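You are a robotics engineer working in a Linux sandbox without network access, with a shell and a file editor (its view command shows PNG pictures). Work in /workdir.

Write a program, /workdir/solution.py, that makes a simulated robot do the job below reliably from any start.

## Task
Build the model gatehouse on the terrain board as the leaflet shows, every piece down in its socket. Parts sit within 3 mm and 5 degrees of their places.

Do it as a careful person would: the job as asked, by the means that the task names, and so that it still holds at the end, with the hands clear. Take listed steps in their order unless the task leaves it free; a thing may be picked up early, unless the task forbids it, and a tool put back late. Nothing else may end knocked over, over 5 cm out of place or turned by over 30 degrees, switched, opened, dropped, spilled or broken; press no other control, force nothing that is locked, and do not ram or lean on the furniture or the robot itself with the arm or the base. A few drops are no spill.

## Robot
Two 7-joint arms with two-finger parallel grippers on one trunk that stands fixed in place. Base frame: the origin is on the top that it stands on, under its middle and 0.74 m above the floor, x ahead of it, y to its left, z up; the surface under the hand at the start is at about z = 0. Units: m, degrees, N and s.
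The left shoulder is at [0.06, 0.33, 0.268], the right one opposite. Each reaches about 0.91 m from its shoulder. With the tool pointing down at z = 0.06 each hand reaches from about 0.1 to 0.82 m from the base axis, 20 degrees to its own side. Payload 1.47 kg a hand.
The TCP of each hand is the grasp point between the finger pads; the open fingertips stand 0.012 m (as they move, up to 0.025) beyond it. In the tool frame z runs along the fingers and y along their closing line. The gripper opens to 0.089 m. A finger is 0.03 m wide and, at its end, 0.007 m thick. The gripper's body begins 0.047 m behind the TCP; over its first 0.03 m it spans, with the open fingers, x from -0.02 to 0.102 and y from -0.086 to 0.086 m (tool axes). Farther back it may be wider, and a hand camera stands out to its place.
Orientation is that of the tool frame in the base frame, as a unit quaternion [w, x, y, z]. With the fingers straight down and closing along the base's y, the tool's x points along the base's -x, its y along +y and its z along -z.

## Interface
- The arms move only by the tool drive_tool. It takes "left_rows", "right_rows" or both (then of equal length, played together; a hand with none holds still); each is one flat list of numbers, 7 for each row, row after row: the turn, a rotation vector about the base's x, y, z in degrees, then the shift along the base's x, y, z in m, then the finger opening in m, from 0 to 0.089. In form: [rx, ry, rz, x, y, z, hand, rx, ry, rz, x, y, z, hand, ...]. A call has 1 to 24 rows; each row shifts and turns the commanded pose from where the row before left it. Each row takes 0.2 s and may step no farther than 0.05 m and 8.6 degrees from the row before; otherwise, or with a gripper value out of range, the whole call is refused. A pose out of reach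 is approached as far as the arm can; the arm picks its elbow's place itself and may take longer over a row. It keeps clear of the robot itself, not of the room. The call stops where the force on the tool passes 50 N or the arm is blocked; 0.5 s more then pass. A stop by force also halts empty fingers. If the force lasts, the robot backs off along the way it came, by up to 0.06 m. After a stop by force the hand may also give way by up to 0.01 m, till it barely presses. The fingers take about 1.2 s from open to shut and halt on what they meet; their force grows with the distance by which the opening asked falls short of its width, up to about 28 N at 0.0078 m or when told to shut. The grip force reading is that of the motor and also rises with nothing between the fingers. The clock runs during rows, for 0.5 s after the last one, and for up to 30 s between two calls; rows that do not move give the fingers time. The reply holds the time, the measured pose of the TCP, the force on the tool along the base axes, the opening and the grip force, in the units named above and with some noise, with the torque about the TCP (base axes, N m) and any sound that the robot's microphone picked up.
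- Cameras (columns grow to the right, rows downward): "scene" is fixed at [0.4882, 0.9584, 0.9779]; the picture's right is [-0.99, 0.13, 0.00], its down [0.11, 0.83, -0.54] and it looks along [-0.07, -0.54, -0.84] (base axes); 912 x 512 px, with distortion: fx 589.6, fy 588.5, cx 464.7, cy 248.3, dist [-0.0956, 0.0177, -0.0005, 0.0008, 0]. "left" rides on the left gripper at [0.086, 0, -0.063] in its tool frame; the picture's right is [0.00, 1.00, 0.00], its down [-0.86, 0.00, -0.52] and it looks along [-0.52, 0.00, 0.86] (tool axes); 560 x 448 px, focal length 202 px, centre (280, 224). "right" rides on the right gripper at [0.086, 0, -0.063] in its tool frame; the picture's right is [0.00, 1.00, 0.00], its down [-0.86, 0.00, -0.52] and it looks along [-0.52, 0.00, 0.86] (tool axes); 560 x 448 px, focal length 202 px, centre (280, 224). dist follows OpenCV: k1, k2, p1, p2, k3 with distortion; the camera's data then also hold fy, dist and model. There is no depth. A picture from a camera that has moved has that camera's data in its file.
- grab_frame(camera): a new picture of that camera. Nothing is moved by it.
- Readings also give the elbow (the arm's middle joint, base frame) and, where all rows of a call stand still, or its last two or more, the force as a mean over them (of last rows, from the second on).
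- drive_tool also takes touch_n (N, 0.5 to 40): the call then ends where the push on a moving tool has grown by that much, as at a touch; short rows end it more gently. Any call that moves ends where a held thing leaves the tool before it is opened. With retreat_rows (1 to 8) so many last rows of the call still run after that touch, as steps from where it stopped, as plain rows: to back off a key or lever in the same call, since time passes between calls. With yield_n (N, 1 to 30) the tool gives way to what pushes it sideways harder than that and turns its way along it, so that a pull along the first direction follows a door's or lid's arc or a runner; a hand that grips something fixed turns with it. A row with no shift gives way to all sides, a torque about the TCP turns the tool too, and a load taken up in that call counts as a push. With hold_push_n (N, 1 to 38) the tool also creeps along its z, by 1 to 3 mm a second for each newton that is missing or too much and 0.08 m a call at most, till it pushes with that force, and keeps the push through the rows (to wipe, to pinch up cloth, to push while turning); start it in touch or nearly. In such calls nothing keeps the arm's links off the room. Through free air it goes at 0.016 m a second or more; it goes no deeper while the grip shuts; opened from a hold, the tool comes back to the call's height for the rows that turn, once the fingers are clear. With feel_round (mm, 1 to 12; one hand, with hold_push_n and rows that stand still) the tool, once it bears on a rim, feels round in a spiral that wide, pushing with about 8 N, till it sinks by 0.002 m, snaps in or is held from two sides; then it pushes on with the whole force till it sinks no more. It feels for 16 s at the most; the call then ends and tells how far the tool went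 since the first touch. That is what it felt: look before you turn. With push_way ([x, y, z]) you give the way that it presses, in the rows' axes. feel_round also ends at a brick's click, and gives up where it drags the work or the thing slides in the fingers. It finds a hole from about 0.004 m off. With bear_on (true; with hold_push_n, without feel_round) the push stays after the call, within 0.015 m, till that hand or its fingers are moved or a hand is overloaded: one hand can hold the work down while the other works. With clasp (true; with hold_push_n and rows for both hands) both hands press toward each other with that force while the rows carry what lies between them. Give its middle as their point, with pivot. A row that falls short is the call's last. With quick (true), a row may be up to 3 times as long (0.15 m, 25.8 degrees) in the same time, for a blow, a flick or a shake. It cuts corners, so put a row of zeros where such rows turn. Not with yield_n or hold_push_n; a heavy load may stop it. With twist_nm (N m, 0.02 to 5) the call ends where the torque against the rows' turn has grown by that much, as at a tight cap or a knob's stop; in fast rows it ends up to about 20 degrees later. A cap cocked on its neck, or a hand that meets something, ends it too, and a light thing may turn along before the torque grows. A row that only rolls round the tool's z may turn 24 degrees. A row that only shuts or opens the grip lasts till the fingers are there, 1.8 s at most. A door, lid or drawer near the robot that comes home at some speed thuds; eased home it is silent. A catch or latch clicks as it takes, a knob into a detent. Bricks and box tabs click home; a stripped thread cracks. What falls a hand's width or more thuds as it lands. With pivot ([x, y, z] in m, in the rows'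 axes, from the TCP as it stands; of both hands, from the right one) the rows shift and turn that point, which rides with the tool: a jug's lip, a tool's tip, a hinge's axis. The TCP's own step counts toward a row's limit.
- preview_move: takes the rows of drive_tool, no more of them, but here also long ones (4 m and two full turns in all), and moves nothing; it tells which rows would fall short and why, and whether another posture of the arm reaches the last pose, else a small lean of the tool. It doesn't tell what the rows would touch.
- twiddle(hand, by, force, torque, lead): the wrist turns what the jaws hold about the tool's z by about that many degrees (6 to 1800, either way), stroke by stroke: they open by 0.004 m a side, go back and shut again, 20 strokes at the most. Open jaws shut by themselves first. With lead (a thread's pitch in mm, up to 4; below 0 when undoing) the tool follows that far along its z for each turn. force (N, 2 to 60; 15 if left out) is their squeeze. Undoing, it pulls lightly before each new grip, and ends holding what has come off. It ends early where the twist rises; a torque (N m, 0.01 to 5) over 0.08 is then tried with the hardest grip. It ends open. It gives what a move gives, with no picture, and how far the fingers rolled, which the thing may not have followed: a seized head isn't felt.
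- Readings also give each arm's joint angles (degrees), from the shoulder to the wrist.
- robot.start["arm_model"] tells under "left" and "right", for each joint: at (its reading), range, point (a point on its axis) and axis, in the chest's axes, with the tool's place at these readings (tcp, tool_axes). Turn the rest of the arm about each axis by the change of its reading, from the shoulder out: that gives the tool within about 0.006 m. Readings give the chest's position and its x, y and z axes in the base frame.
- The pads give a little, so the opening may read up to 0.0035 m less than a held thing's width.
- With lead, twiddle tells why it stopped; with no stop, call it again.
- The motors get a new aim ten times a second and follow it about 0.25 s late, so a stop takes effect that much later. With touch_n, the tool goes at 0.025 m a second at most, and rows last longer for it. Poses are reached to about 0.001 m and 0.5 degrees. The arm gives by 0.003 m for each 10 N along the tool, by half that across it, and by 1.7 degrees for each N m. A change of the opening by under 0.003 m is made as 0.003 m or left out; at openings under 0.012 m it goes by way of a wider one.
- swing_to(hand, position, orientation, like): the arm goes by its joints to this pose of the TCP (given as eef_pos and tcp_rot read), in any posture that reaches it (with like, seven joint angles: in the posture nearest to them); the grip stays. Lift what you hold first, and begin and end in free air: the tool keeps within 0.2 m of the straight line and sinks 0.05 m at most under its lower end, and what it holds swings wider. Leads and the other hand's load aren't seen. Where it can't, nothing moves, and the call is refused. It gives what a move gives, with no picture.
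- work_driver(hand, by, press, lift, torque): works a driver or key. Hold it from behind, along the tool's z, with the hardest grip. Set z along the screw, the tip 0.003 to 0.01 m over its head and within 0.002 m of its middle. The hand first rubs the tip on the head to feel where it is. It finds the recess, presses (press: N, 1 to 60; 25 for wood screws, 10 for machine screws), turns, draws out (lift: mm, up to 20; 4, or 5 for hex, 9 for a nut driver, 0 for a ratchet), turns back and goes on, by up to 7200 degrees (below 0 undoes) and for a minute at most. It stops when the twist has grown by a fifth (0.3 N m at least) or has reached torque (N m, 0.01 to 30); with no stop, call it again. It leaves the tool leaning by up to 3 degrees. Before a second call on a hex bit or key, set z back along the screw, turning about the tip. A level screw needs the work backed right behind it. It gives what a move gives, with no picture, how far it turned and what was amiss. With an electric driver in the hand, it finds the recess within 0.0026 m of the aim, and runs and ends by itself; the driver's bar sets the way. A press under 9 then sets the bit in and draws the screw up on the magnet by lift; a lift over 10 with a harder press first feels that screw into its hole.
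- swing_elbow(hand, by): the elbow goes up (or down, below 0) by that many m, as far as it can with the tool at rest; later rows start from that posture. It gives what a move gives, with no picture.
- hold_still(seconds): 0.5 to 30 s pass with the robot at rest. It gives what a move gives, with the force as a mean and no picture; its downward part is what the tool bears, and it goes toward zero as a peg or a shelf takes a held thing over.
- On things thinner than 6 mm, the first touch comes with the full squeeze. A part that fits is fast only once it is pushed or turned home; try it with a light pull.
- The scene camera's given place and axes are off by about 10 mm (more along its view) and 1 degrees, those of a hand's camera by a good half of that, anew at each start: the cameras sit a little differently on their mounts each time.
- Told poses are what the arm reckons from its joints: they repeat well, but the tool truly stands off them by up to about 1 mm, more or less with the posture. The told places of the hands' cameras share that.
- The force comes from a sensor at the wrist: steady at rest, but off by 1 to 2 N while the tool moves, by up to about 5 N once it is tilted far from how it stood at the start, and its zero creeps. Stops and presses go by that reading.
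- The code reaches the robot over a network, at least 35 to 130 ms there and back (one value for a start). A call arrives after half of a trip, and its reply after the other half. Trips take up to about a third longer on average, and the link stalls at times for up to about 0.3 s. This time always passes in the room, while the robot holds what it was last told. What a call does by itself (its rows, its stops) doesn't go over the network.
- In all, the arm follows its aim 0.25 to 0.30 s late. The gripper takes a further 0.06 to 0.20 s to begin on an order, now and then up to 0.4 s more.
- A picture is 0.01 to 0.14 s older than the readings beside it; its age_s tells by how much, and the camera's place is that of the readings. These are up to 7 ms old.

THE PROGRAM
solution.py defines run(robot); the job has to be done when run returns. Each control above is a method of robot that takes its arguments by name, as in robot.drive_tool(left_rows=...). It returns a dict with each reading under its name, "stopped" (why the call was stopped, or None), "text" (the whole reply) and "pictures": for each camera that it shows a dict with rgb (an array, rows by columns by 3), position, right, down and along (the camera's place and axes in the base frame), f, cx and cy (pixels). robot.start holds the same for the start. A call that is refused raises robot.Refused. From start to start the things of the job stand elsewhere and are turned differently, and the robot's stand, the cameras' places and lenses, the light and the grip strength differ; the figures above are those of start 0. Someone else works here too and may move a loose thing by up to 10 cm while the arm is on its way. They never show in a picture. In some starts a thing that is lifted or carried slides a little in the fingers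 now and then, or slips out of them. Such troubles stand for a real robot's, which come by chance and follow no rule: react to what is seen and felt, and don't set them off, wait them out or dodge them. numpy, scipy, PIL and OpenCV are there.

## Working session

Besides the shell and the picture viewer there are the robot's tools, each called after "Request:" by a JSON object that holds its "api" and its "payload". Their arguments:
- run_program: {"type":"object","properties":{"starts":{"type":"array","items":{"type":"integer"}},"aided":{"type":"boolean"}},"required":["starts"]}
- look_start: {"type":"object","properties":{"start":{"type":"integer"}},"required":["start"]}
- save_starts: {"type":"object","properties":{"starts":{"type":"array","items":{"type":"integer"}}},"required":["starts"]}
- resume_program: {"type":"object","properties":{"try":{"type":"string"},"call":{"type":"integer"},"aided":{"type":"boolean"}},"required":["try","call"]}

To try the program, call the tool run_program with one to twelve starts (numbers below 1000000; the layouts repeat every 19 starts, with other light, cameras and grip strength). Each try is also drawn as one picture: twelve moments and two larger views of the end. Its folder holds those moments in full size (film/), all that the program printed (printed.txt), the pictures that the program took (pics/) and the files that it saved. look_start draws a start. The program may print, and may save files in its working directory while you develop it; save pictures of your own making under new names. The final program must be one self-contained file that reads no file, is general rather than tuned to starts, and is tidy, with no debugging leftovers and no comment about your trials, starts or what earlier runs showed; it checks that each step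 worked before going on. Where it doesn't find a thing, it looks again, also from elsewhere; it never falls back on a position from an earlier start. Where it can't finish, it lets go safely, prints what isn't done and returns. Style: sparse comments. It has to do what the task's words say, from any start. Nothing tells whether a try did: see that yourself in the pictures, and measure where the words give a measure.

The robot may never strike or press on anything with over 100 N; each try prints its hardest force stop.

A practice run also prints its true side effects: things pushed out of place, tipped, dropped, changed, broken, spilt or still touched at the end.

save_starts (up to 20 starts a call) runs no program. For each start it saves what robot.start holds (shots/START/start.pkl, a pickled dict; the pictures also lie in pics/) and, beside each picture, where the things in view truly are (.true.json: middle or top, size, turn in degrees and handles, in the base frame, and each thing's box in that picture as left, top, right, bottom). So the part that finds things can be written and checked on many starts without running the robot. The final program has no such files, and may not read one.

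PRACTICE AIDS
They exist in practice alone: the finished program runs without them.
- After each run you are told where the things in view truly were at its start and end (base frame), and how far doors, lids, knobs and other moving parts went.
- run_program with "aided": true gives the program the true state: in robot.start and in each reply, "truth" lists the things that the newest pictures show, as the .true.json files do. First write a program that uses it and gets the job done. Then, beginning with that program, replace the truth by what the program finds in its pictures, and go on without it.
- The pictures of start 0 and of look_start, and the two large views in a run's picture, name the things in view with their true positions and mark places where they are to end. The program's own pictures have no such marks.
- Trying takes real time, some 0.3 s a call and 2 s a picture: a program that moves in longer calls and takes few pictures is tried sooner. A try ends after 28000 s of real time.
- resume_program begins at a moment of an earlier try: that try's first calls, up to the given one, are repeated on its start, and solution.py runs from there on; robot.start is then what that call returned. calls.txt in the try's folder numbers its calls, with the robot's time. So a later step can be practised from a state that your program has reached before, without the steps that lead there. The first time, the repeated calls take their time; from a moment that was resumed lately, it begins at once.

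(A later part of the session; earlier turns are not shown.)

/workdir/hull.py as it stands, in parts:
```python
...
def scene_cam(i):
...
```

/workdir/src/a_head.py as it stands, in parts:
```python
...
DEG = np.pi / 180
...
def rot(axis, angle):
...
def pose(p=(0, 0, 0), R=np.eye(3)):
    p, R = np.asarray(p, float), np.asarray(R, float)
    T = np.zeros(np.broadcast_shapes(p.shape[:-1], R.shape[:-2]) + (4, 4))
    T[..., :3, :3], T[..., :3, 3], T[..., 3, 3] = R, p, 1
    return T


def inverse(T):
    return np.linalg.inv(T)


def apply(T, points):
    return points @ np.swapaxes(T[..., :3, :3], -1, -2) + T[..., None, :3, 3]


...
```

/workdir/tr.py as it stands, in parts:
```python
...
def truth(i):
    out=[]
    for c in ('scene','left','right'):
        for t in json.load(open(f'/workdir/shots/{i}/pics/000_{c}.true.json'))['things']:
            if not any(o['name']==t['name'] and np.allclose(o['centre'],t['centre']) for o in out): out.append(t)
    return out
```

```bash
cd /workdir; cat base.py; cat tr.py; cat ba.py; cat vis0.py; cat dims.py; cat dims2.py; cat hull.py
```

```text
import numpy as np, pickle
from scipy.spatial.transform import Rotation as Rot
def quat(q): return Rot.from_quat([q[1],q[2],q[3],q[0]]).as_matrix()
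def Rz(a): return Rot.from_euler('z',a,degrees=True).as_matrix()
def Ry(a): return Rot.from_euler('y',a,degrees=True).as_matrix()
def Rx(a): return Rot.from_euler('x',a,degrees=True).as_matrix()
DOWN=np.diag([-1.,1,-1])
CAMP=np.array([0.086,0,-0.063]); CAMA=np.array([-0.516,0,0.856])
class B:
    def __init__(s,robot):
        s.r=robot; s.last=robot.start; s.g={'left':0.089,'right':0.089}; s.shots=[]
    def pose(s,h): return np.array(s.last[h+'_eef_pos']),quat(s.last[h+'_tcp_rot'])
    def move(s,h,p,R=None,g=None,step=0.04,**kw):
        p0,R0=s.pose(h)
        if R is None:R=R0
        if g is not None:s.g[h]=g
        rv=Rot.from_matrix(R@R0.T).as_rotvec(degrees=True); d=np.array(p)-p0
        n=max(1,int(np.ceil(max(np.linalg.norm(d)/step,np.linalg.norm(rv)/8))))
        k=n
        while k>0:
            m=min(k,24);k-=m
            s.last=s.r.drive_tool(**{h+'_rows':[float(x) for x in list(rv/n)+list(d/n)+[s.g[h]]]*m},**kw)
            if s.last['stopped']: print('STOP',s.last['stopped']);break
        print(h,np.round(p,4),'err',np.round(s.pose(h)[0]-p,4),s.last[h+'_joint angles'],s.last['time_s'])
    def shot(s,c,tag=''):
        r=s.r.grab_frame(camera=c); p=dict(r['pictures'][c]); p['tag']=tag; p['cam']=c
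        p['read']={k:v for k,v in r.items() if k!='pictures'}
        s.shots.append(p); return p
    def save(s): pickle.dump(s.shots,open('shots.pkl','wb'))
SH={'left':np.array([0.06,0.33]),'right':np.array([0.06,-0.33])}
def wrap(a): return (a+180)%360-180
def az(h,p): d=np.array(p[:2])-SH[h]; return np.degrees(np.arctan2(d[1],d[0]))
def go(b,h,p,yaw,tilt=0,g=None,step=0.04,**kw):
    p0,R0=b.pose(h); p=np.array(p,float)
    if g is not None:b.g[h]=g
    y=R0[:,1]; y0=np.degrees(np.arctan2(-y[0],y[1])); t0=np.degrees(np.arctan2(-(Rz(-y0)@R0)[0,2],-R0[2,2]))
    q7=b.last[h+'_joint angles'][6]*(1 if h=='right' else -1)
    r0=az(h,p0)-180-y0; r0=q7+wrap(r0-q7)
    r1=wrap(az(h,p)-180-yaw)
    dy=(az(h,p)-az(h,p0))-(r1-r0)
    n=max(1,int(np.ceil(max(np.linalg.norm(p-p0)/step,np.hypot(dy,tilt-t0)/8))))
    rows=[];Rp=R0
    for i in range(1,n+1):
        R=Rz(y0+dy*i/n)@Ry(t0+(tilt-t0)*i/n)@DOWN
        rows.append([float(x) for x in list(Rot.from_matrix(R@Rp.T).as_rotvec(degrees=True))+list((p-p0)/n)+[b.g[h]]]);Rp=R
    for k in range(0,n,24):
        b.last=b.r.drive_tool(**{h+'_rows':sum(rows[k:k+24],[])},**kw)
        if b.last['stopped']: print('STOP',b.last['stopped']);break
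    e=b.pose(h)[0]-p
    print(h,np.round(p,3),round(yaw),tilt,'err',np.round(e*1000,1),b.last[h+'_joint angles'],b.last['time_s'])
def look(b,h,c,yaw,tilt,dist,tag=''):
    R=Rz(yaw)@Ry(tilt)@DOWN
    go(b,h,np.array(c)-R@(CAMP+CAMA*dist),yaw,tilt)
    b.last=b.r.hold_still(seconds=0.5)
    return b.shot(h,tag)
def grip(b,h,g):
    b.g[h]=g; b.last=b.r.drive_tool(**{h+'_rows':[0,0,0,0,0,0,g]})
    print('grip',b.last[h+'_grip_width'],b.last[h+'_grip_force'],b.last[h+'_contact_force'],b.last['time_s'])
import json,pickle,numpy as np
def truth(i):
    out=[]
    for c in ('scene','left','right'):
        for t in json.load(open(f'/workdir/shots/{i}/pics/000_{c}.true.json'))['things']:
            if not any(o['name']==t['name'] and np.allclose(o['centre'],t['centre']) for o in out): out.append(t)
    return out
import pickle,cv2,numpy as np,sys
from scipy.optimize import least_squares
from scipy.spatial.transform import Rotation as Rot
S=pickle.load(open('runs/004_start8/shots.pkl','rb'))
def cam(s,c=np.zeros(8)):
    R=np.array([s['right'],s['down'],s['along']]).T; u,_,v=np.linalg.svd(R);R=u@v
    return np.array(s['position'])+R@c[3:6]/1000,R@Rot.from_rotvec(c[:3],degrees=True).as_matrix(),s['f']*(1+c[6]/100),c[7]
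def proj(C,P):
    q=(P-C[0])@C[1]; x=q[...,:2]/q[...,2:]; x=x*(1+C[3]*(x**2).sum(-1,keepdims=True))
    return x*C[2]+[279.5,223.5]
m=np.ones((448,560),np.uint8)*255
m[:100]=0; cv2.fillPoly(m,[np.array([[0,0],[0,40],[130,125],[190,200],[225,200],[220,140],[190,80]]),np.array([[560,0],[560,50],[450,130],[390,200],[355,200],[358,140],[390,80]])],0)
m=m[::-1,::-1].copy()
def grid(z,K=2.,W=280,H=240):
    u,v=np.meshgrid((np.arange(int(W*K))+.5)/K-W/2,(np.arange(int(H*K))+.5)/K-H/2)
    return np.stack([0.315-v/1000,0.05-u/1000,u*0+z],-1)
def rect(s,c,G):
    uv=proj(cam(s,c),G).astype(np.float32)
    return cv2.remap(s['rgb'],uv[...,0],uv[...,1],cv2.INTER_CUBIC),cv2.remap(m,uv[...,0],uv[...,1],cv2.INTER_NEAREST),uv
if __name__=='__main__':
  res={}
  for h in ('right','left'):
    V=[s for s in S if s['tag']=='board' and s['cam']==h]
    c=np.zeros(8);z=0.018
    for it in range(3):
        G=grid(z); Rr=[rect(s,c,G) for s in V]
        def hp(i): g=i.astype(np.float32).mean(-1); g=np.log(g+10); return g-cv2.GaussianBlur(g,(0,0),8)
        H=[hp(r[0]) for r in Rr]; ref=0
        mk=cv2.erode(Rr[ref][1],np.ones((25,25)));mk[:45]=0;mk[-45:]=0;mk[:,:45]=0;mk[:,-45:]=0
        rgb=Rr[ref][0].astype(int); gr=((rgb[...,1]>rgb[...,0])&(rgb[...,1]>rgb[...,2]+15)).astype(np.float32); mk[cv2.blur(gr,(25,25))<.8]=0
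        pts=cv2.goodFeaturesToTrack(H[ref],120,.01,14,mask=mk)[:,0].astype(int)
        obs=[];w=12;r=24 if it==0 else 5
        for j,(x,y) in enumerate(pts):
            T=H[ref][y-w:y+w+1,x-w:x+w+1]
            for i in range(len(V)):
                if Rr[i][1][y-w-r:y+w+r+1,x-w-r:x+w+r+1].min()==0: continue
                k=cv2.matchTemplate(H[i][y-w-r:y+w+r+1,x-w-r:x+w+r+1],T,cv2.TM_CCOEFF_NORMED); a,b=np.unravel_index(k.argmax(),k.shape)
                if k[a,b]<.7 or min(a,b)==0 or max(a,b)==2*r: continue
                f=lambda l,m,r:(l-r)/(2*(l-2*m+r))
                p=np.float32([[x+b-r+f(*k[a,b-1:b+2]),y+a-r+f(*k[a-1:a+2,b])]])
                P=G[0,0]+np.array([-p[0,1]/2000,-p[0,0]/2000,0])
                obs.append((i,j,*proj(cam(V[i],c),P)))
        obs=np.array(obs);I=obs[:,0].astype(int);J=obs[:,1].astype(int)
        def res_(x,free=False):
            X=np.zeros((len(obs),2));dist=np.zeros(len(obs))
            for i,s in enumerate(V):
                C=cam(s,x[:8]);n=(obs[I==i,2:]-[279.5,223.5])/C[2]; n0=n
                for _ in range(3): n=n0/(1+C[3]*(n**2).sum(-1,keepdims=True))
                d=np.c_[n,np.ones(len(n))]@C[1].T;t=(x[8]/1000-C[0][2])/d[:,2];X[I==i]=C[0][:2]+d[:,:2]*t[:,None]
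            M=np.array([np.bincount(J,X[:,k])/np.maximum(1,np.bincount(J)) for k in (0,1)]).T
            return ((X-M[J])*1000).ravel()
        o=least_squares(res_,np.r_[c,z*1000],loss='soft_l1',f_scale=.3);c=o.x[:8];z=o.x[8]/1000
        r_=o.fun.reshape(-1,2);print(h,len(obs),np.round(o.x,3),np.median(np.abs(r_)))
    print(np.round([np.median(r_[I==i],0) for i in range(len(V))],2).T)
    res[h]=(c,z)
    G=grid(z,5); Rr=[rect(s,c,G) for s in V]
    A=np.array([np.where(r[1][...,None]>0,r[0],np.nan) for r in Rr],np.float32)
    med=np.nan_to_num(np.nanmedian(A,0)); cv2.imwrite(f'v/board_{h}.png',med[...,::-1])
  pickle.dump(res,open('cal8.pkl','wb'))
exec(open('/workdir/src/a_head.py').read());exec(open('/workdir/src/b_shapes.py').read())
import pickle
cal=pickle.load(open('/workdir/cal8.pkl','rb'))
def campose(s):
    R=np.array([s['right'],s['down'],s['along']]).T; u,_,v=np.linalg.svd(R); c=cal[s['cam']][0]
    return pose(s['position'],u@v)@twist(np.r_[c[:3]*DEG,c[3:6]*MM])
def proj(s,P):
    q=apply(inverse(s['T']),P); return q[:,:2]/q[:,2:]*s['f']+[279.5,223.5]
HM=np.ones((448,560),np.uint8)
HM[:100]=0; cv2.fillPoly(HM,[np.array([[0,0],[0,40],[130,125],[190,200],[225,200],[220,140],[190,80]]),np.array([[560,0],[560,50],[450,130],[390,200],[355,200],[358,140],[390,80]])],0)
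HM=HM[::-1,::-1].copy()
def prep(s):
    s['T']=campose(s); g=cv2.GaussianBlur(s['rgb'].astype(np.float32),(0,0),.6); m=cv2.GaussianBlur(g,(0,0),3)+20
    s['gx']=cv2.Sobel(g,-1,1,0)/8/m; s['gy']=cv2.Sobel(g,-1,0,1)/8/m
def samp(im,uv): return cv2.remap(im,uv[:,None].astype(np.float32),None,cv2.INTER_CUBIC)[:,0]
def vis(s,sh,T):
    o=(inverse(T)@s['T'])[:3,3]; r=sh.points-o; t=sh.cast(o,r)[0]; ok=t>1-.0004/length(r)
    P=apply(T,sh.points[ok]);uv=proj(s,P);d=unit(proj(s,P+sh.tangents[ok]@T[:3,:3].T*1e-4)-uv)
    k=(uv>2).all(1)&(uv<[557,445]).all(1);uv,d=uv[k],d[k];k=HM[uv[:,1].astype(int),uv[:,0].astype(int)]>0
    return uv[k],d[k]
def score(V,sh,T):
    tot=0;n=0
    for s in V:
        uv,d=vis(s,sh,T)
        if len(uv)==0: continue
        g=length(samp(s['gx'],uv)*d[:,1:]-samp(s['gy'],uv)*d[:,:1]); tot+=np.sqrt(g+.01).sum();n+=len(g)
    return tot/n
from vis0 import *
S=pickle.load(open('runs/004_start8/shots.pkl','rb'))
for s in S: prep(s)
def storey(c,h,wins):
    def f(w,hole,ww,z0,z1,off):
        pa=[b for o in ([0] if wins==1 else [-off,off]) for b in box(ww,w+.3,z0,z1,'black',x=o)+box(w+.3,ww,z0,z1,'black',y=o)]
        return box(40,40,0,7,c)+box(w,w,7,h-7,c)+frame(w,w,hole,hole,h-7,h,c),pa
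    return f
def batt(z,t,cl,ml,hole):
    b=box(40,40,0,7,'grey')+box(57,57,7,10,'grey')+frame(57,57,hole,hole,10,z,'grey')
    for s in(-1,1):
        e=s*(57-t)/2
        for o,l in((0,ml),((57-cl)/2,cl),(-(57-cl)/2,cl)): b+=box(l,t,z,29,'grey',x=o,y=e)+box(t,l,z,29,'grey',x=e,y=o)
    return b,[]
def wall(z,ml,ml2,p): return box(16,74,0,z,'grey')+[b for s in(-1,1) for b in box(16,ml,z,54,'grey',y=s*(37-ml/2))+box(16,ml2,z,54,'grey',y=s*p)],[]
def arch(sl,sw,ow,oz): return frame(78,22,sl,sw,oz,69,'beige')+[b for s in(-1,1) for b in box(39-ow/2,22,7,oz,'beige',x=s*(39+ow/2)/2)+box(14,16,0,7,'beige',x=30*s)],[]
def banner(bh,fw,ft,z0,z1,z2,sw): return box(14,14,0,bh,'brown')+box(4,4,bh,78,'brown')+box(fw,ft,z0,z1,'yellow')+box(30,ft,z1,z2,'brown'),box(sw,ft+.3,z0,z1,'blue')
def chest(z,tw,bx,bw,bz): return box(34,22,0,z,'brown')+box(34,tw,z,28,'brown'),[b for x in(-bx,0,bx) for b in box(bw,22.3,bz,z+.15,'yellow',x=x)+box(bw,tw+.3,z,28.15,'yellow',x=x)]
def roof(z,top,n=11):
    return box(40,40,0,7,'red')+box(57,57,7,z,'red')+box(top,top,53,58,'red'),[]
def bridge(z,t): return box(40,64,0,z,'brown')+box(t,64,z,17,'brown',x=20-t/2)+box(t,64,z,17,'brown',x=t/2-20),[]
def block(sl,sw): return frame(60,40,sl,sw,0,24,'tan')+box(40,4,4,84,'black'),[]
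J=[('grey',storey('grey',57,1),[52,41,3,18,44,0],(.339,.254,-39)),('beige',storey('beige',47,2),[52,41,6,18,34,11],(.385,-.268,1)),('batt',batt,[21,5,11,12,15],(.499,.226,77)),
('wall',wall,[46,11.5,11.5,10.5],(.51,-.305,177)),('arch',arch,[42,5,32,47],(.112,.081,-90)),('banner',banner,[15,26,5,38,71,74,8],(.295,.396,-55)),('chest',chest,[24,16,11,2.5,9],(.498,-.161,-58)),
('roof',roof,[12,9],(.357,-.39,-167)),('bridge',bridge,[9,4],(.143,-.217,79)),('block',block,[42,5],(.1565,.2425,-101))]
out=[]
for n,f,p,(x,y,a) in J:
    c=np.array([[x,y,.03]]);L=[]
    for s in S:
        d=length(c[0]-s['T'][:3,3]);uv=proj(s,c)[0]
        if (c[0]-s['T'][:3,3])@s['T'][:3,2]>.05 and 30<uv[0]<530 and 25<uv[1]<300 and HM[int(uv[1]),int(uv[0])]: L.append((d,s))
    L.sort(key=lambda a:a[0]);V=[s for d,s in L[:5]]
    v=np.array([x*1000,y*1000,a]+p,float)
    def mk(v): return Shape(n,*f(*v[3:]),spacing=2),pose([v[0]*MM,v[1]*MM,0],rot(2,v[2]*DEG))
    for it in range(3):
        for k in range(len(v)):
            if it==0 and k>2: continue
            ds=np.arange(-3,3.1,.25) if it<2 else np.arange(-1,1.01,.1)
            sc=[score(V,*mk(v+np.eye(len(v))[k]*d)) for d in ds];v[k]+=ds[np.argmax(sc)]
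    print(n,len(V),np.round(v,1))
    sh,T=mk(v)
    for s in V[:1]:
        uv,d=vis(s,sh,T);m=uv.mean(0);r=np.abs(uv-m).max()+6;K=180/r
        im=cv2.warpAffine(s['rgb'],np.array([[K,0,180-K*m[0]],[0,K,180-K*m[1]]]),(360,360),flags=cv2.INTER_CUBIC)[...,::-1].copy();im=(255*(im/255.)**.7).astype(np.uint8)
        for u in (uv-m)*K+180: cv2.circle(im,tuple(u.round().astype(int).tolist()),1,(0,255,0),-1)
        out.append(im)
cv2.imwrite('v/a.png',np.vstack([np.hstack(out[:5]),np.hstack(out[5:])]))
from vis0 import *
import vis0
S={s['tag']:s for s in pickle.load(open('runs/005_start8/shots.pkl','rb'))}
def tool(s): q=s['read'][s['cam']+'_tcp_rot']; return pose(s['read'][s['cam']+'_eef_pos'],Rotation.from_quat(q[1:]+q[:1]).as_matrix())
s=S['griproof'];prep(s);vis0.HM[:]=1;vis0.HM[355:]=0
T0=tool(s);print(T0[:3,3])
def roof(n,z,w1,top): 
    zs=np.linspace(z,58,n+1);ws=np.linspace(w1,top,n)
    return box(40,40,0,7,'red')+box(57,57,7,z,'red')+[b for i in range(n) for b in box(ws[i],ws[i],zs[i],zs[i+1],'red')]
from scipy.optimize import differential_evolution as de
for n in(8,9,10):
    def f(v):
        T=T0@pose([v[0]*MM,0,T0[2,3]],TOOL_DOWN);return -score([s],Shape('r',roof(n,*v[1:]),spacing=5),T)
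    o=de(f,[(-4,4),(10,17),(46,57),(4,12)],maxiter=15,popsize=10,seed=0,polish=False);print(n,o.x.round(1),o.fun)
# chest: both long sides, rectified
S4=pickle.load(open('runs/004_start8/shots.pkl','rb'));out=[]
Tc=pose([.498,-.1607,0],rot(2,-57.8*DEG))
for s in [x for x in S4 if x['tag']=='chest']+[S['prechest'],S['gripchest']]:
    prep(s);c=(inverse(Tc)@s['T'])[:3,3];print(c.round(3))
    a=unit(np.array([0,0,.014])-c);r=unit(np.cross(a,UP));d=np.cross(a,r);u,v=np.meshgrid(*[np.linspace(-.028,.028,280)]*2)
    uv=proj(s,apply(Tc,(np.array([0,0,.014])+u[...,None]*r+v[...,None]*d).reshape(-1,3))).reshape(280,280,2).astype(np.float32)
    out.append(cv2.remap(s['rgb'],uv,None,cv2.INTER_LANCZOS4))
for t in('sidechest180','sidechest90','sidechest270'): out.append(cv2.resize(S[t]['rgb'][310:448,211:349][::-1,::-1] if 0 else S[t]['rgb'][0:140,210:350],(280,280),interpolation=cv2.INTER_CUBIC))
for i in (17,13,15):
    import json
    d=cv2.imread(f'shots/{i}/pics/000_scene.png')[...,::-1]
    for t in json.load(open(f'shots/{i}/pics/000_scene.true.json'))['things']:
        if (t['name'],i) in(('wooden bridge',17),('portcullis',15),('wooden bridge',13)):
            b=t['box'];x,y=(b[0]+b[2])//2,(b[1]+b[3])//2;out.append(cv2.resize(d[y-35:y+35,x-35:x+35],(280,280),interpolation=cv2.INTER_CUBIC))
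im=np.vstack([np.hstack(out[:6]),np.hstack(out[6:12])])[...,::-1];cv2.imwrite('v/a.png',(255*(im/255.)**.7).astype(np.uint8))
import pickle,cv2,json,numpy as np
from kin import *
from scipy.optimize import least_squares
def scene_cam(i):
    d=pickle.load(open(f'shots/{i}/start.pkl','rb'));s=d['pictures']['scene']
    R0=np.array([s['right'],s['down'],s['along']]).T;K=np.array([[s['f'],0,s['cx']-.5],[0,s.get('fy',s['f']),s['cy']-.5],[0,0,1]]);D=np.array(s.get('dist',np.zeros(5)),float)
    def pr(x,P):
        R=R0@Rotation.from_rotvec(x[:3],degrees=True).as_matrix();q=(P-s['position']-x[3:]/100)@R;n=q[:,:2]/np.maximum(q[:,2:],1e-3);r2=(n**2).sum(1,keepdims=True)
        n=n*(1+D[0]*np.minimum(r2,1.5)+D[1]*np.minimum(r2,1.5)**2);return n*[K[0,0],K[1,1]]+K[:2,2]
    T=[t for t in json.load(open(f'shots/{i}/pics/000_scene.true.json'))['things'] if 'box' in t and t['size'][0]<.1]
    P=np.array([t['centre'] for t in T]);B=np.array([t['box'] for t in T]);U=(B[:,:2]+B[:,2:])/2
    x=least_squares(lambda x:np.r_[(pr(x,P)-U).ravel(),x*1.5],np.zeros(6),loss='cauchy').x
    return d,(lambda P:pr(x,P))
if __name__=='__main__':
    g=np.arange(-.15,.15,.005)
    spec=[('base',None,(-.27,.03)),('l1',0,(-.2,.1)),('l2',1,(-.1,.2)),('l3',2,(.1,.4)),('l4',3,(-.08,.22)),('l4b',3,(.12,.42)),('l5',4,(-.2,.1)),('l6',5,(-.1,.2))]
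    votes={n:0 for n,_,_ in spec}
    for i in range(19):
        d,pr=scene_cam(i);rgb=d['pictures']['scene']['rgb'].astype(float);b=cv2.GaussianBlur(rgb,(0,0),1)
        sat=(b.max(-1)-b.min(-1))/b.max(-1);non=((sat>.27)&(b.max(-1)>70))|((b.max(-1)<125)&(b.max(-1)>60)&False)
        for h in('left','right'):
            F=link_frames(h,np.radians(d[h+'_joint angles'])*JOINT_SIGN[h])
            for n,k,(z0,z1) in spec:
                G=np.stack(np.meshgrid(g,g*(1 if h=='left' else -1),z0+g+.15,indexing='ij'),-1);T=pose(SHOULDER[h]) if k is None else F[k]
                uv=pr(G.reshape(-1,3)@T[:3,:3].T+T[:3,3]).round().astype(int);ok=(uv>=0).all(1)&(uv<rgb.shape[1::-1]).all(1)
                v=np.zeros(len(uv));v[ok]=non[uv[ok,1],uv[ok,0]];votes[n]=votes[n]+v.reshape(G.shape[:3])
    pickle.dump(votes,open('votes.pkl','wb'))
```

View /workdir/start0/pics/000_scene.png

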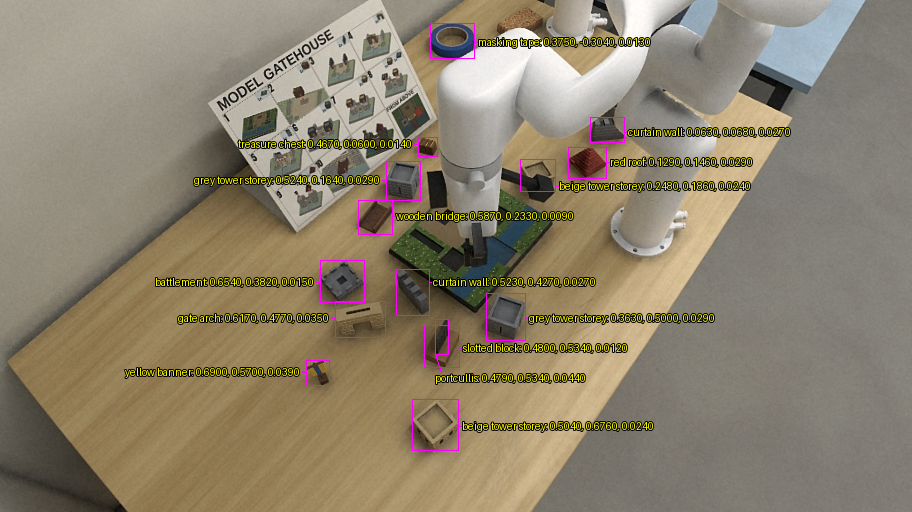

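```bash
cd /workdir; python3 -c "
import json,pickle
d=json.load(open('shots/0/pics/000_scene.true.json'))
print({k:v for k,v in d.items() if k!='things'})
for t in d['things']: print(t)
d=pickle.load(open('shots/0/start.pkl','rb'))
print(d.keys()); print({k:(v if k!='rgb' else v.shape) for k,v in d['pictures']['scene'].items()}); print({k:(v if k!='rgb' else v.shape) for k,v in d['pictures']['left'].items()})
"; ls runs/*; cat solution.py | head -80
```

```text
{'time_s': 0.0}
{'name': 'grey tower storey', 'centre': [0.363, 0.5, 0.029], 'size': [0.052, 0.052, 0.057], 'yaw': 62.0, 'tilt': 0, 'foot_top_z': [0.0, 0.057], 'box': [486, 293, 525, 340]}
{'name': 'grey tower storey', 'centre': [0.524, 0.164, 0.029], 'size': [0.052, 0.052, 0.057], 'yaw': 70.0, 'tilt': 0, 'foot_top_z': [0.0, 0.057], 'box': [386, 161, 420, 200]}
{'name': 'beige tower storey', 'centre': [0.504, 0.676, 0.024], 'size': [0.052, 0.052, 0.047], 'yaw': -56.0, 'tilt': 0, 'foot_top_z': [0.0, 0.047], 'box': [412, 399, 458, 450]}
{'name': 'beige tower storey', 'centre': [0.248, 0.186, 0.024], 'size': [0.052, 0.052, 0.047], 'yaw': 107.0, 'tilt': 0, 'foot_top_z': [0.0, 0.047], 'box': [520, 159, 555, 191]}
{'name': 'beige tower storey', 'centre': [0.374, -0.001, 0.024], 'size': [0.052, 0.052, 0.047], 'yaw': 143.0, 'tilt': 0, 'foot_top_z': [0.0, 0.047]}
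{'name': 'battlement', 'centre': [0.654, 0.382, 0.015], 'size': [0.057, 0.057, 0.029], 'yaw': 35.0, 'tilt': 0, 'foot_top_z': [0.0, 0.029], 'box': [320, 260, 364, 302]}
{'name': 'yellow banner', 'centre': [0.69, 0.57, 0.039], 'size': [0.03, 0.014, 0.078], 'yaw': 20.0, 'tilt': 0, 'foot_top_z': [0.0, 0.078], 'box': [306, 360, 329, 385]}
{'name': 'red roof', 'centre': [0.129, 0.146, 0.029], 'size': [0.057, 0.057, 0.058], 'yaw': 118.0, 'tilt': 0, 'foot_top_z': [0.0, 0.058], 'box': [568, 147, 606, 178]}
{'name': 'gate arch', 'centre': [0.617, 0.477, 0.035], 'size': [0.078, 0.022, 0.069], 'yaw': 6.0, 'tilt': 0, 'foot_top_z': [0.0, 0.069], 'box': [335, 301, 385, 337]}
{'name': 'portcullis', 'centre': [0.479, 0.534, 0.044], 'size': [0.04, 0.004, 0.08], 'yaw': -122.0, 'tilt': 1, 'foot_top_z': [0.004, 0.084], 'box': [435, 319, 448, 354]}
{'name': 'curtain wall', 'centre': [0.523, 0.427, 0.027], 'size': [0.016, 0.074, 0.054], 'yaw': 32.0, 'tilt': 0, 'foot_top_z': [0.0, 0.054], 'box': [396, 269, 429, 315]}
{'name': 'curtain wall', 'centre': [0.063, 0.068, 0.027], 'size': [0.016, 0.074, 0.054], 'yaw': 91.0, 'tilt': 0, 'foot_top_z': [0.0, 0.054], 'box': [590, 117, 624, 142]}
{'name': 'wooden bridge', 'centre': [0.587, 0.233, 0.009], 'size': [0.04, 0.064, 0.017], 'yaw': -36.0, 'tilt': 0, 'foot_top_z': [0.0, 0.017], 'box': [358, 200, 392, 234]}
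{'name': 'treasure chest', 'centre': [0.467, 0.06, 0.014], 'size': [0.034, 0.022, 0.028], 'yaw': 154.0, 'tilt': 0, 'foot_top_z': [0.0, 0.028], 'box': [418, 137, 437, 156]}
{'name': 'masking tape', 'centre': [0.375, -0.304, 0.013], 'size': [0.112, 0.112, 0.025], 'yaw': -120.0, 'tilt': 0, 'foot_top_z': [0.0, 0.025], 'box': [430, 23, 474, 58]}
{'name': 'slotted block', 'centre': [0.48, 0.534, 0.012], 'size': [0.06, 0.04, 0.024], 'yaw': -122.0, 'tilt': 0, 'foot_top_z': [0.0, 0.024], 'box': [424, 325, 459, 367]}
dict_keys(['stopped', 'text', 'time_s', 'left_eef_pos', 'left_tcp_rot', 'left_contact_force', 'left_moment', 'left_grip_width', 'left_grip_force', 'left_joint angles', 'left_elbow', 'right_eef_pos', 'right_tcp_rot', 'right_contact_force', 'right_moment', 'right_grip_width', 'right_grip_force', 'right_joint angles', 'right_elbow', 'chest position', 'chest axes', 'pictures', 'arm_model'])
{'position': array([0.4882, 0.9584, 0.9779]), 'right': array([-0.9914,  0.1307,  0.    ]), 'down': array([ 0.1099,  0.8339, -0.5409]), 'along': array([-0.0707, -0.5363, -0.8411]), 'f': 589.6, 'cx': 464.7, 'cy': 248.3, 'fy': 588.5, 'dist': array([-0.0956,  0.0177, -0.0005,  0.0008,  0.    ]), 'model': 'radial', 'age_s': 0.039, 'rgb': (512, 912, 3)}
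{'position': array([0.3367, 0.4816, 0.3452]), 'right': array([-0.0013,  1.    ,  0.0024]), 'down': array([ 8.563e-01, -1.000e-04,  5.164e-01]), 'along': array([ 0.5163,  0.0027, -0.8563]), 'f': 202.4, 'cx': 280.0, 'cy': 224.0, 'age_s': 0.024, 'rgb': (448, 560, 3)}
runs/002_start8:
calls.txt
film
film.png
pics
printed.txt
shots.pkl
solution.py

runs/003_start16:
pics

runs/004_start8:
calls.txt
film
film.png
pics
printed.txt
shots.pkl
solution.py

runs/005_start8:
calls.txt
film
film.png
pics
printed.txt
shots.pkl
solution.py
import numpy as np, pickle
from scipy.spatial.transform import Rotation as Rot
def quat(q): return Rot.from_quat([q[1],q[2],q[3],q[0]]).as_matrix()
def Rz(a): return Rot.from_euler('z',a,degrees=True).as_matrix()
def Ry(a): return Rot.from_euler('y',a,degrees=True).as_matrix()
def Rx(a): return Rot.from_euler('x',a,degrees=True).as_matrix()
DOWN=np.diag([-1.,1,-1])
CAMP=np.array([0.086,0,-0.063]); CAMA=np.array([-0.516,0,0.856])
class B:
    def __init__(s,robot):
        s.r=robot; s.last=robot.start; s.g={'left':0.089,'right':0.089}; s.shots=[]
    def pose(s,h): return np.array(s.last[h+'_eef_pos']),quat(s.last[h+'_tcp_rot'])
    def move(s,h,p,R=None,g=None,step=0.04,**kw):
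        p0,R0=s.pose(h)
        if R is None:R=R0
        if g is not None:s.g[h]=g
        rv=Rot.from_matrix(R@R0.T).as_rotvec(degrees=True); d=np.array(p)-p0
        n=max(1,int(np.ceil(max(np.linalg.norm(d)/step,np.linalg.norm(rv)/8))))
        k=n
        while k>0:
            m=min(k,24);k-=m
            s.last=s.r.drive_tool(**{h+'_rows':[float(x) for x in list(rv/n)+list(d/n)+[s.g[h]]]*m},**kw)
            if s.last['stopped']: print('STOP',s.last['stopped']);break
        print(h,np.round(p,4),'err',np.round(s.pose(h)[0]-p,4),s.last[h+'_joint angles'],s.last['time_s'])
    def shot(s,c,tag=''):
        r=s.r.grab_frame(camera=c); p=dict(r['pictures'][c]); p['tag']=tag; p['cam']=c
        p['read']={k:v for k,v in r.items() if k!='pictures'}
        s.shots.append(p); return p
    def save(s): pickle.dump(s.shots,open('shots.pkl','wb'))
SH={'left':np.array([0.06,0.33]),'right':np.array([0.06,-0.33])}
def wrap(a): return (a+180)%360-180
def az(h,p): d=np.array(p[:2])-SH[h]; return np.degrees(np.arctan2(d[1],d[0]))
def go(b,h,p,yaw,tilt=0,g=None,step=0.04,**kw):
    p0,R0=b.pose(h); p=np.array(p,float)
    if g is not None:b.g[h]=g
    y=R0[:,1]; y0=np.degrees(np.arctan2(-y[0],y[1])); t0=np.degrees(np.arctan2(-(Rz(-y0)@R0)[0,2],-R0[2,2]))
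    q7=b.last[h+'_joint angles'][6]*(1 if h=='right' else -1)
    r0=az(h,p0)-180-y0; r0=q7+wrap(r0-q7)
    r1=wrap(az(h,p)-180-yaw)
    dy=(az(h,p)-az(h,p0))-(r1-r0)
    n=max(1,int(np.ceil(max(np.linalg.norm(p-p0)/step,np.hypot(dy,tilt-t0)/8))))
    rows=[];Rp=R0
    for i in range(1,n+1):
        R=Rz(y0+dy*i/n)@Ry(t0+(tilt-t0)*i/n)@DOWN
        rows.append([float(x) for x in list(Rot.from_matrix(R@Rp.T).as_rotvec(degrees=True))+list((p-p0)/n)+[b.g[h]]]);Rp=R
    for k in range(0,n,24):
        b.last=b.r.drive_tool(**{h+'_rows':sum(rows[k:k+24],[])},**kw)
        if b.last['stopped']: print('STOP',b.last['stopped']);break
    e=b.pose(h)[0]-p
    print(h,np.round(p,3),round(yaw),tilt,'err',np.round(e*1000,1),b.last[h+'_joint angles'],b.last['time_s'])
def look(b,h,c,yaw,tilt,dist,tag=''):
    R=Rz(yaw)@Ry(tilt)@DOWN
    go(b,h,np.array(c)-R@(CAMP+CAMA*dist),yaw,tilt)
    b.last=b.r.hold_still(seconds=0.5)
    return b.shot(h,tag)
def grip(b,h,g):
    b.g[h]=g; b.last=b.r.drive_tool(**{h+'_rows':[0,0,0,0,0,0,g]})
    print('grip',b.last[h+'_grip_width'],b.last[h+'_grip_force'],b.last[h+'_contact_force'],b.last['time_s'])
import numpy as np
from scipy.spatial.transform import Rotation
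SHOULDER = {'left': np.array([0.06, 0.33, 0.268]), 'right': np.array([0.06, -0.33, 0.268])}
JOINT_SIGN = {'left': np.array([-1, 1, -1, 1, -1, 1, -1]), 'right': np.ones(7)}
LIMITS = np.radians([[-175, -116, -175, -3, -175, -95, -175], [175, 118, 175, 181, 175, 178, 175]])
UPPER = np.array([0.0525, 0, 0.293])
FORE = np.array([-0.0775, 0, 0.3425])
WRIST = np.array([-0.076, 0, 0.247])

def rot(axis, angle):
    angle = np.asarray(angle, float)
    i, j = (axis + 1) % 3, (axis + 2) % 3
    R = np.zeros(angle.shape + (3, 3))
    R[..., axis, axis] = 1
    R[..., i, i] = R[..., j, j] = np.cos(angle)
    R[..., j, i] = np.sin(angle)
    R[..., i, j] = -R[..., j, i]
    return R

def pose(p=(0, 0, 0), R=np.eye(3)):
    p, R = np.asarray(p, float), np.asarray(R, float)
    T = np.zeros(np.broadcast_shapes(p.shape[:-1], R.shape[:-2]) + (4, 4))
```

```bash
cd /workdir; python3 -c "
import pickle,cv2,numpy as np
S=pickle.load(open('runs/004_start8/shots.pkl','rb'))
print([(i,s['tag'],s['cam']) for i,s in enumerate(S)])
S5=pickle.load(open('runs/005_start8/shots.pkl','rb'))
print([(i,s['tag'],s['cam']) for i,s in enumerate(S5)])
ims=[S[0]['rgb'],S[5]['rgb'],S[30]['rgb'],S[40]['rgb']]+[s['rgb'] for s in S5 if s['tag'] in ('heldgrey','heldbeige','heldarch','heldportcullis','heldchest','heldbridge')][:2]
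cv2.imwrite('v/a.png',np.vstack([np.hstack(ims[:3]),np.hstack(ims[3:6])])[...,::-1])
"
```

```text
[(0, 'board', 'right'), (1, 'board', 'right'), (2, 'board', 'right'), (3, 'board', 'right'), (4, 'board', 'right'), (5, 'board', 'right'), (6, 'board', 'right'), (7, 'board', 'right'), (8, 'board', 'right'), (9, 'board', 'right'), (10, 'board', 'right'), (11, 'board', 'right'), (12, 'board', 'left'), (13, 'board', 'left'), (14, 'board', 'left'), (15, 'board', 'left'), (16, 'board', 'left'), (17, 'board', 'left'), (18, 'board', 'left'), (19, 'board', 'left'), (20, 'board', 'left'), (21, 'board', 'left'), (22, 'board', 'left'), (23, 'board', 'left'), (24, 'grey', 'left'), (25, 'grey', 'left'), (26, 'grey', 'left'), (27, 'grey', 'left'), (28, 'beige', 'left'), (29, 'beige', 'left'), (30, 'beige', 'left'), (31, 'beige', 'left'), (32, 'batt', 'left'), (33, 'batt', 'left'), (34, 'batt', 'left'), (35, 'batt', 'left'), (36, 'banner', 'left'), (37, 'banner', 'left'), (38, 'banner', 'left'), (39, 'banner', 'left'), (40, 'wall', 'left'), (41, 'wall', 'left'), (42, 'wall', 'left'), (43, 'wall', 'left'), (44, 'roof', 'right'), (45, 'roof', 'right'), (46, 'roof', 'right'), (47, 'roof', 'right'), (48, 'chest', 'right'), (49, 'chest', 'right'), (50, 'chest', 'right'), (51, 'chest', 'right'), (52, 'beige', 'right'), (53, 'beige', 'right'), (54, 'beige', 'right'), (55, 'beige', 'right'), (56, 'wall', 'right'), (57, 'wall', 'right'), (58, 'wall', 'right'), (59, 'wall', 'right'), (60, 'arch', 'right'), (61, 'arch', 'right'), (62, 'arch', 'right'), (63, 'port', 'right'), (64, 'port', 'right'), (65, 'port', 'right')]
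[(0, 'open0.089', 'right'), (1, 'open0.075', 'right'), (2, 'open0.060', 'right'), (3, 'open0.045', 'right'), (4, 'open0.030', 'right'), (5, 'open0.015', 'right'), (6, 'open0.000', 'right'), (7, 'gripper0_0.089', 'left'), (8, 'gripper90_0.089', 'left'), (9, 'gripper180_0.089', 'left'), (10, 'gripper270_0.089', 'left'), (11, 'gripper0_0.052', 'left'), (12, 'gripper90_0.052', 'left'), (13, 'gripper180_0.052', 'left'), (14, 'gripper270_0.052', 'left'), (15, 'gripper0_0.016', 'left'), (16, 'gripper90_0.016', 'left'), (17, 'gripper180_0.016', 'left'), (18, 'gripper270_0.016', 'left'), (19, 'pregrey', 'right'), (20, 'gripgrey', 'right'), (21, 'heldgrey', 'right'), (22, 'sidegrey180', 'left'), (23, 'sidegrey90', 'left'), (24, 'sidegrey270', 'left'), (25, 'prebeige', 'right'), (26, 'gripbeige', 'right'), (27, 'heldbeige', 'right'), (28, 'sidebeige180', 'left'), (29, 'sidebeige90', 'left'), (30, 'sidebeige270', 'left'), (31, 'preroof', 'right'), (32, 'griproof', 'right'), (33, 'heldroof', 'right'), (34, 'sideroof180', 'left'), (35, 'sideroof90', 'left'), (36, 'sideroof270', 'left'), (37, 'prewall', 'right'), (38, 'gripwall', 'right'), (39, 'heldwall', 'right'), (40, 'sidewall180', 'left'), (41, 'sidewall90', 'left'), (42, 'sidewall270', 'left'), (43, 'prechest', 'right'), (44, 'gripchest', 'right'), (45, 'heldchest', 'right'), (46, 'sidechest180', 'left'), (47, 'sidechest90', 'left'), (48, 'sidechest270', 'left'), (49, 'prearch', 'right'), (50, 'griparch', 'right'), (51, 'heldarch', 'right'), (52, 'sidearch180', 'left'), (53, 'sidearch90', 'left'), (54, 'sidearch270', 'left'), (55, 'prebatt', 'left'), (56, 'gripbatt', 'left'), (57, 'heldbatt', 'left'), (58, 'sidebatt180', 'right'), (59, 'sidebatt90', 'right'), (60, 'sidebatt270', 'right'), (61, 'prebanner', 'left'), (62, 'gripbanner',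 'left'), (63, 'heldbanner', 'left'), (64, 'sidebanner180', 'right'), (65, 'sidebanner90', 'right'), (66, 'sidebanner270', 'right')]
```

View /workdir/v/a.png

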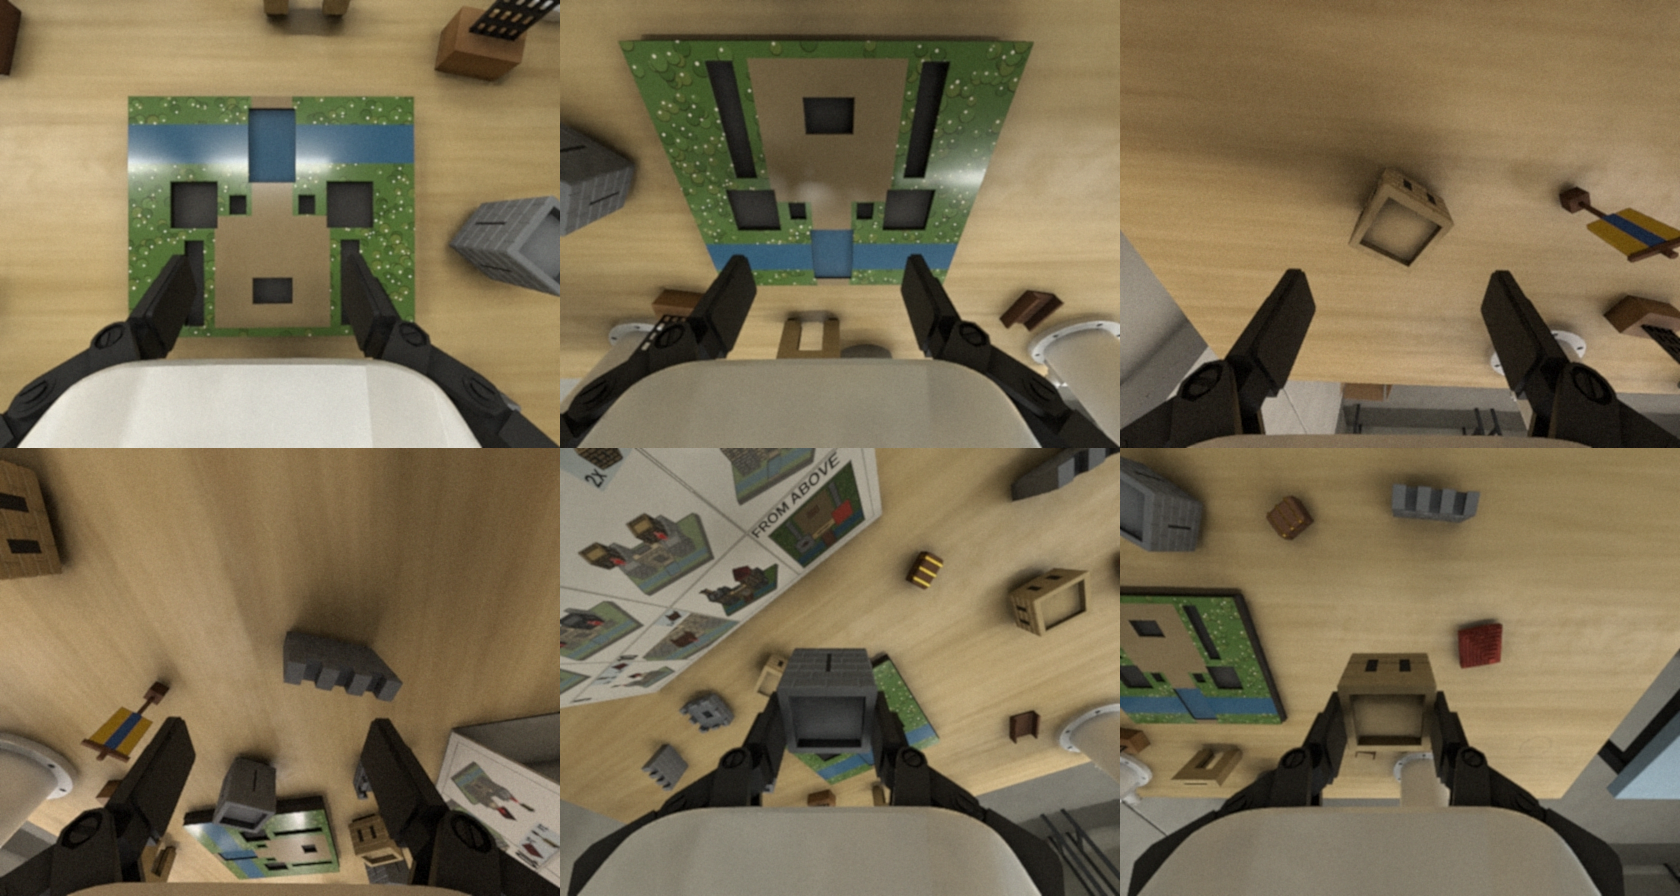

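```bash
cd /workdir; cat > ortho0.py <<'EOF'
exec(open('src/a_head.py').read())
import pickle
from tr import truth
from hull import scene_cam
out=[]
for i in range(19):
    d,pr=scene_cam(i);T=truth(i)
    names={t['name'] for t in T}
    b=[t for t in T if 'board' in t['name']]; l=[t for t in T if 'leaf' in t['name']]
    if not b: print(i,'no board',names); continue
    b=b[0];B=pose(b['centre'][:2]+[0],rot(2,b['yaw']*DEG))
    u,v=np.meshgrid(np.arange(-1.1,1.1,.006),np.arange(.8,-.7,-.006))
    P=apply(B,np.stack([u,v,0*u],-1).reshape(-1,3))
    uv=pr(P).reshape(*u.shape,2).astype(np.float32)
    im=cv2.remap(d['pictures']['scene']['rgb'],uv,None,cv2.INTER_LINEAR)[...,::-1].copy()
    def px(p): q=apply(inverse(B),np.array([[p[0],p[1],0]]))[0]; return int((q[0]+1.1)/.006),int((.8-q[1])/.006)
    for h,s in (('left',1),('right',-1)):
        cv2.polylines(im,[np.array([px((.06,.33*s)),px(d[h+'_elbow']),px(d[h+'_eef_pos'])])],False,(0,0,255),2); cv2.circle(im,px((.06,.33*s)),8,(255,0,0),2)
    for t in T: cv2.circle(im,px(t['centre']),2,(0,255,0),-1)
    cv2.putText(im,str(i),(5,20),0,.7,(0,255,255),2);out.append(im)
    print(i,b['centre'],b['yaw'],[ (np.round(apply(inverse(B),np.array([t['centre']]))[0],3),t['yaw']-b['yaw'],t['size']) for t in l],len(T))
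while len(out)%4: out.append(out[0]*0)
cv2.imwrite('v/a.png',np.vstack([np.hstack(out[k:k+4]) for k in range(0,len(out),4)]))
EOF
python3 ortho0.py
```

```text
0 no board {'curtain wall', 'slotted block', 'beige tower storey', 'red roof', 'yellow banner', 'portcullis', 'wooden bridge', 'treasure chest', 'gate arch', 'masking tape', 'grey tower storey', 'battlement'}
1 no board {'curtain wall', 'slotted block', 'beige tower storey', 'gatehouse leaflet', 'red roof', 'yellow banner', 'portcullis', 'wooden bridge', 'treasure chest', 'gate arch', 'grey tower storey', 'battlement'}
2 [0.315, 0.35, 0.011] -90.0 [(array([0.096, 0.357, 0.133]), -6.0, [0.42, 0.193, 0.265])] 16
3 [0.329, 0.166, 0.011] -135.0 [(array([-0.066,  0.333,  0.133]), -2.0, [0.42, 0.193, 0.265])] 16
4 no board {'curtain wall', 'slotted block', 'beige tower storey', 'gatehouse leaflet', 'red roof', 'yellow banner', 'portcullis', 'wooden bridge', 'treasure chest', 'gate arch', 'grey tower storey', 'battlement'}
5 no board {'curtain wall', 'slotted block', 'beige tower storey', 'red roof', 'yellow banner', 'portcullis', 'wooden bridge', 'treasure chest', 'gate arch', 'masking tape', 'grey tower storey', 'battlement'}
6 [0.315, 0.05, 0.011] -90.0 [(array([0.071, 0.352, 0.133]), -1.0, [0.42, 0.193, 0.265])] 16
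7 [0.4, -0.307, 0.011] -45.0 [(array([-0.054,  0.368,  0.133]), 0.0, [0.42, 0.193, 0.265])] 16
8 [0.315, 0.05, 0.011] -90.0 [(array([-0.012,  0.354,  0.133]), 0.0, [0.42, 0.193, 0.265])] 16
9 [0.315, 0.25, 0.011] -90.0 [] 16
10 [0.258, 0.096, 0.011] -135.0 [(array([-0.023,  0.33 ,  0.133]), -1.0, [0.42, 0.193, 0.265])] 15
11 [0.5, -0.035, 0.011] 0.0 [(array([0.079, 0.37 , 0.133]), -2.0, [0.42, 0.193, 0.265])] 16
12 [0.315, -0.05, 0.011] -90.0 [(array([-0.019,  0.371,  0.133]), 8.0, [0.42, 0.193, 0.265])] 16
13 [0.315, -0.05, 0.011] -90.0 [(array([-0.011,  0.358,  0.133]), -3.0, [0.42, 0.193, 0.265])] 16
14 [0.315, 0.25, 0.011] -90.0 [(array([0.087, 0.37 , 0.133]), 4.0, [0.42, 0.193, 0.265])] 16
15 [0.265, 0.15, 0.011] -90.0 [(array([-0.003,  0.365,  0.133]), -10.0, [0.42, 0.193, 0.265])] 16
16 [0.329, 0.166, 0.011] -135.0 [] 16
17 [0.315, 0.05, 0.011] -90.0 [(array([0.029, 0.377, 0.133]), -4.0, [0.42, 0.193, 0.265])] 15
18 [0.315, -0.05, 0.011] -90.0 [(array([0.073, 0.372, 0.133]), 2.0, [0.42, 0.193, 0.265])] 16
```

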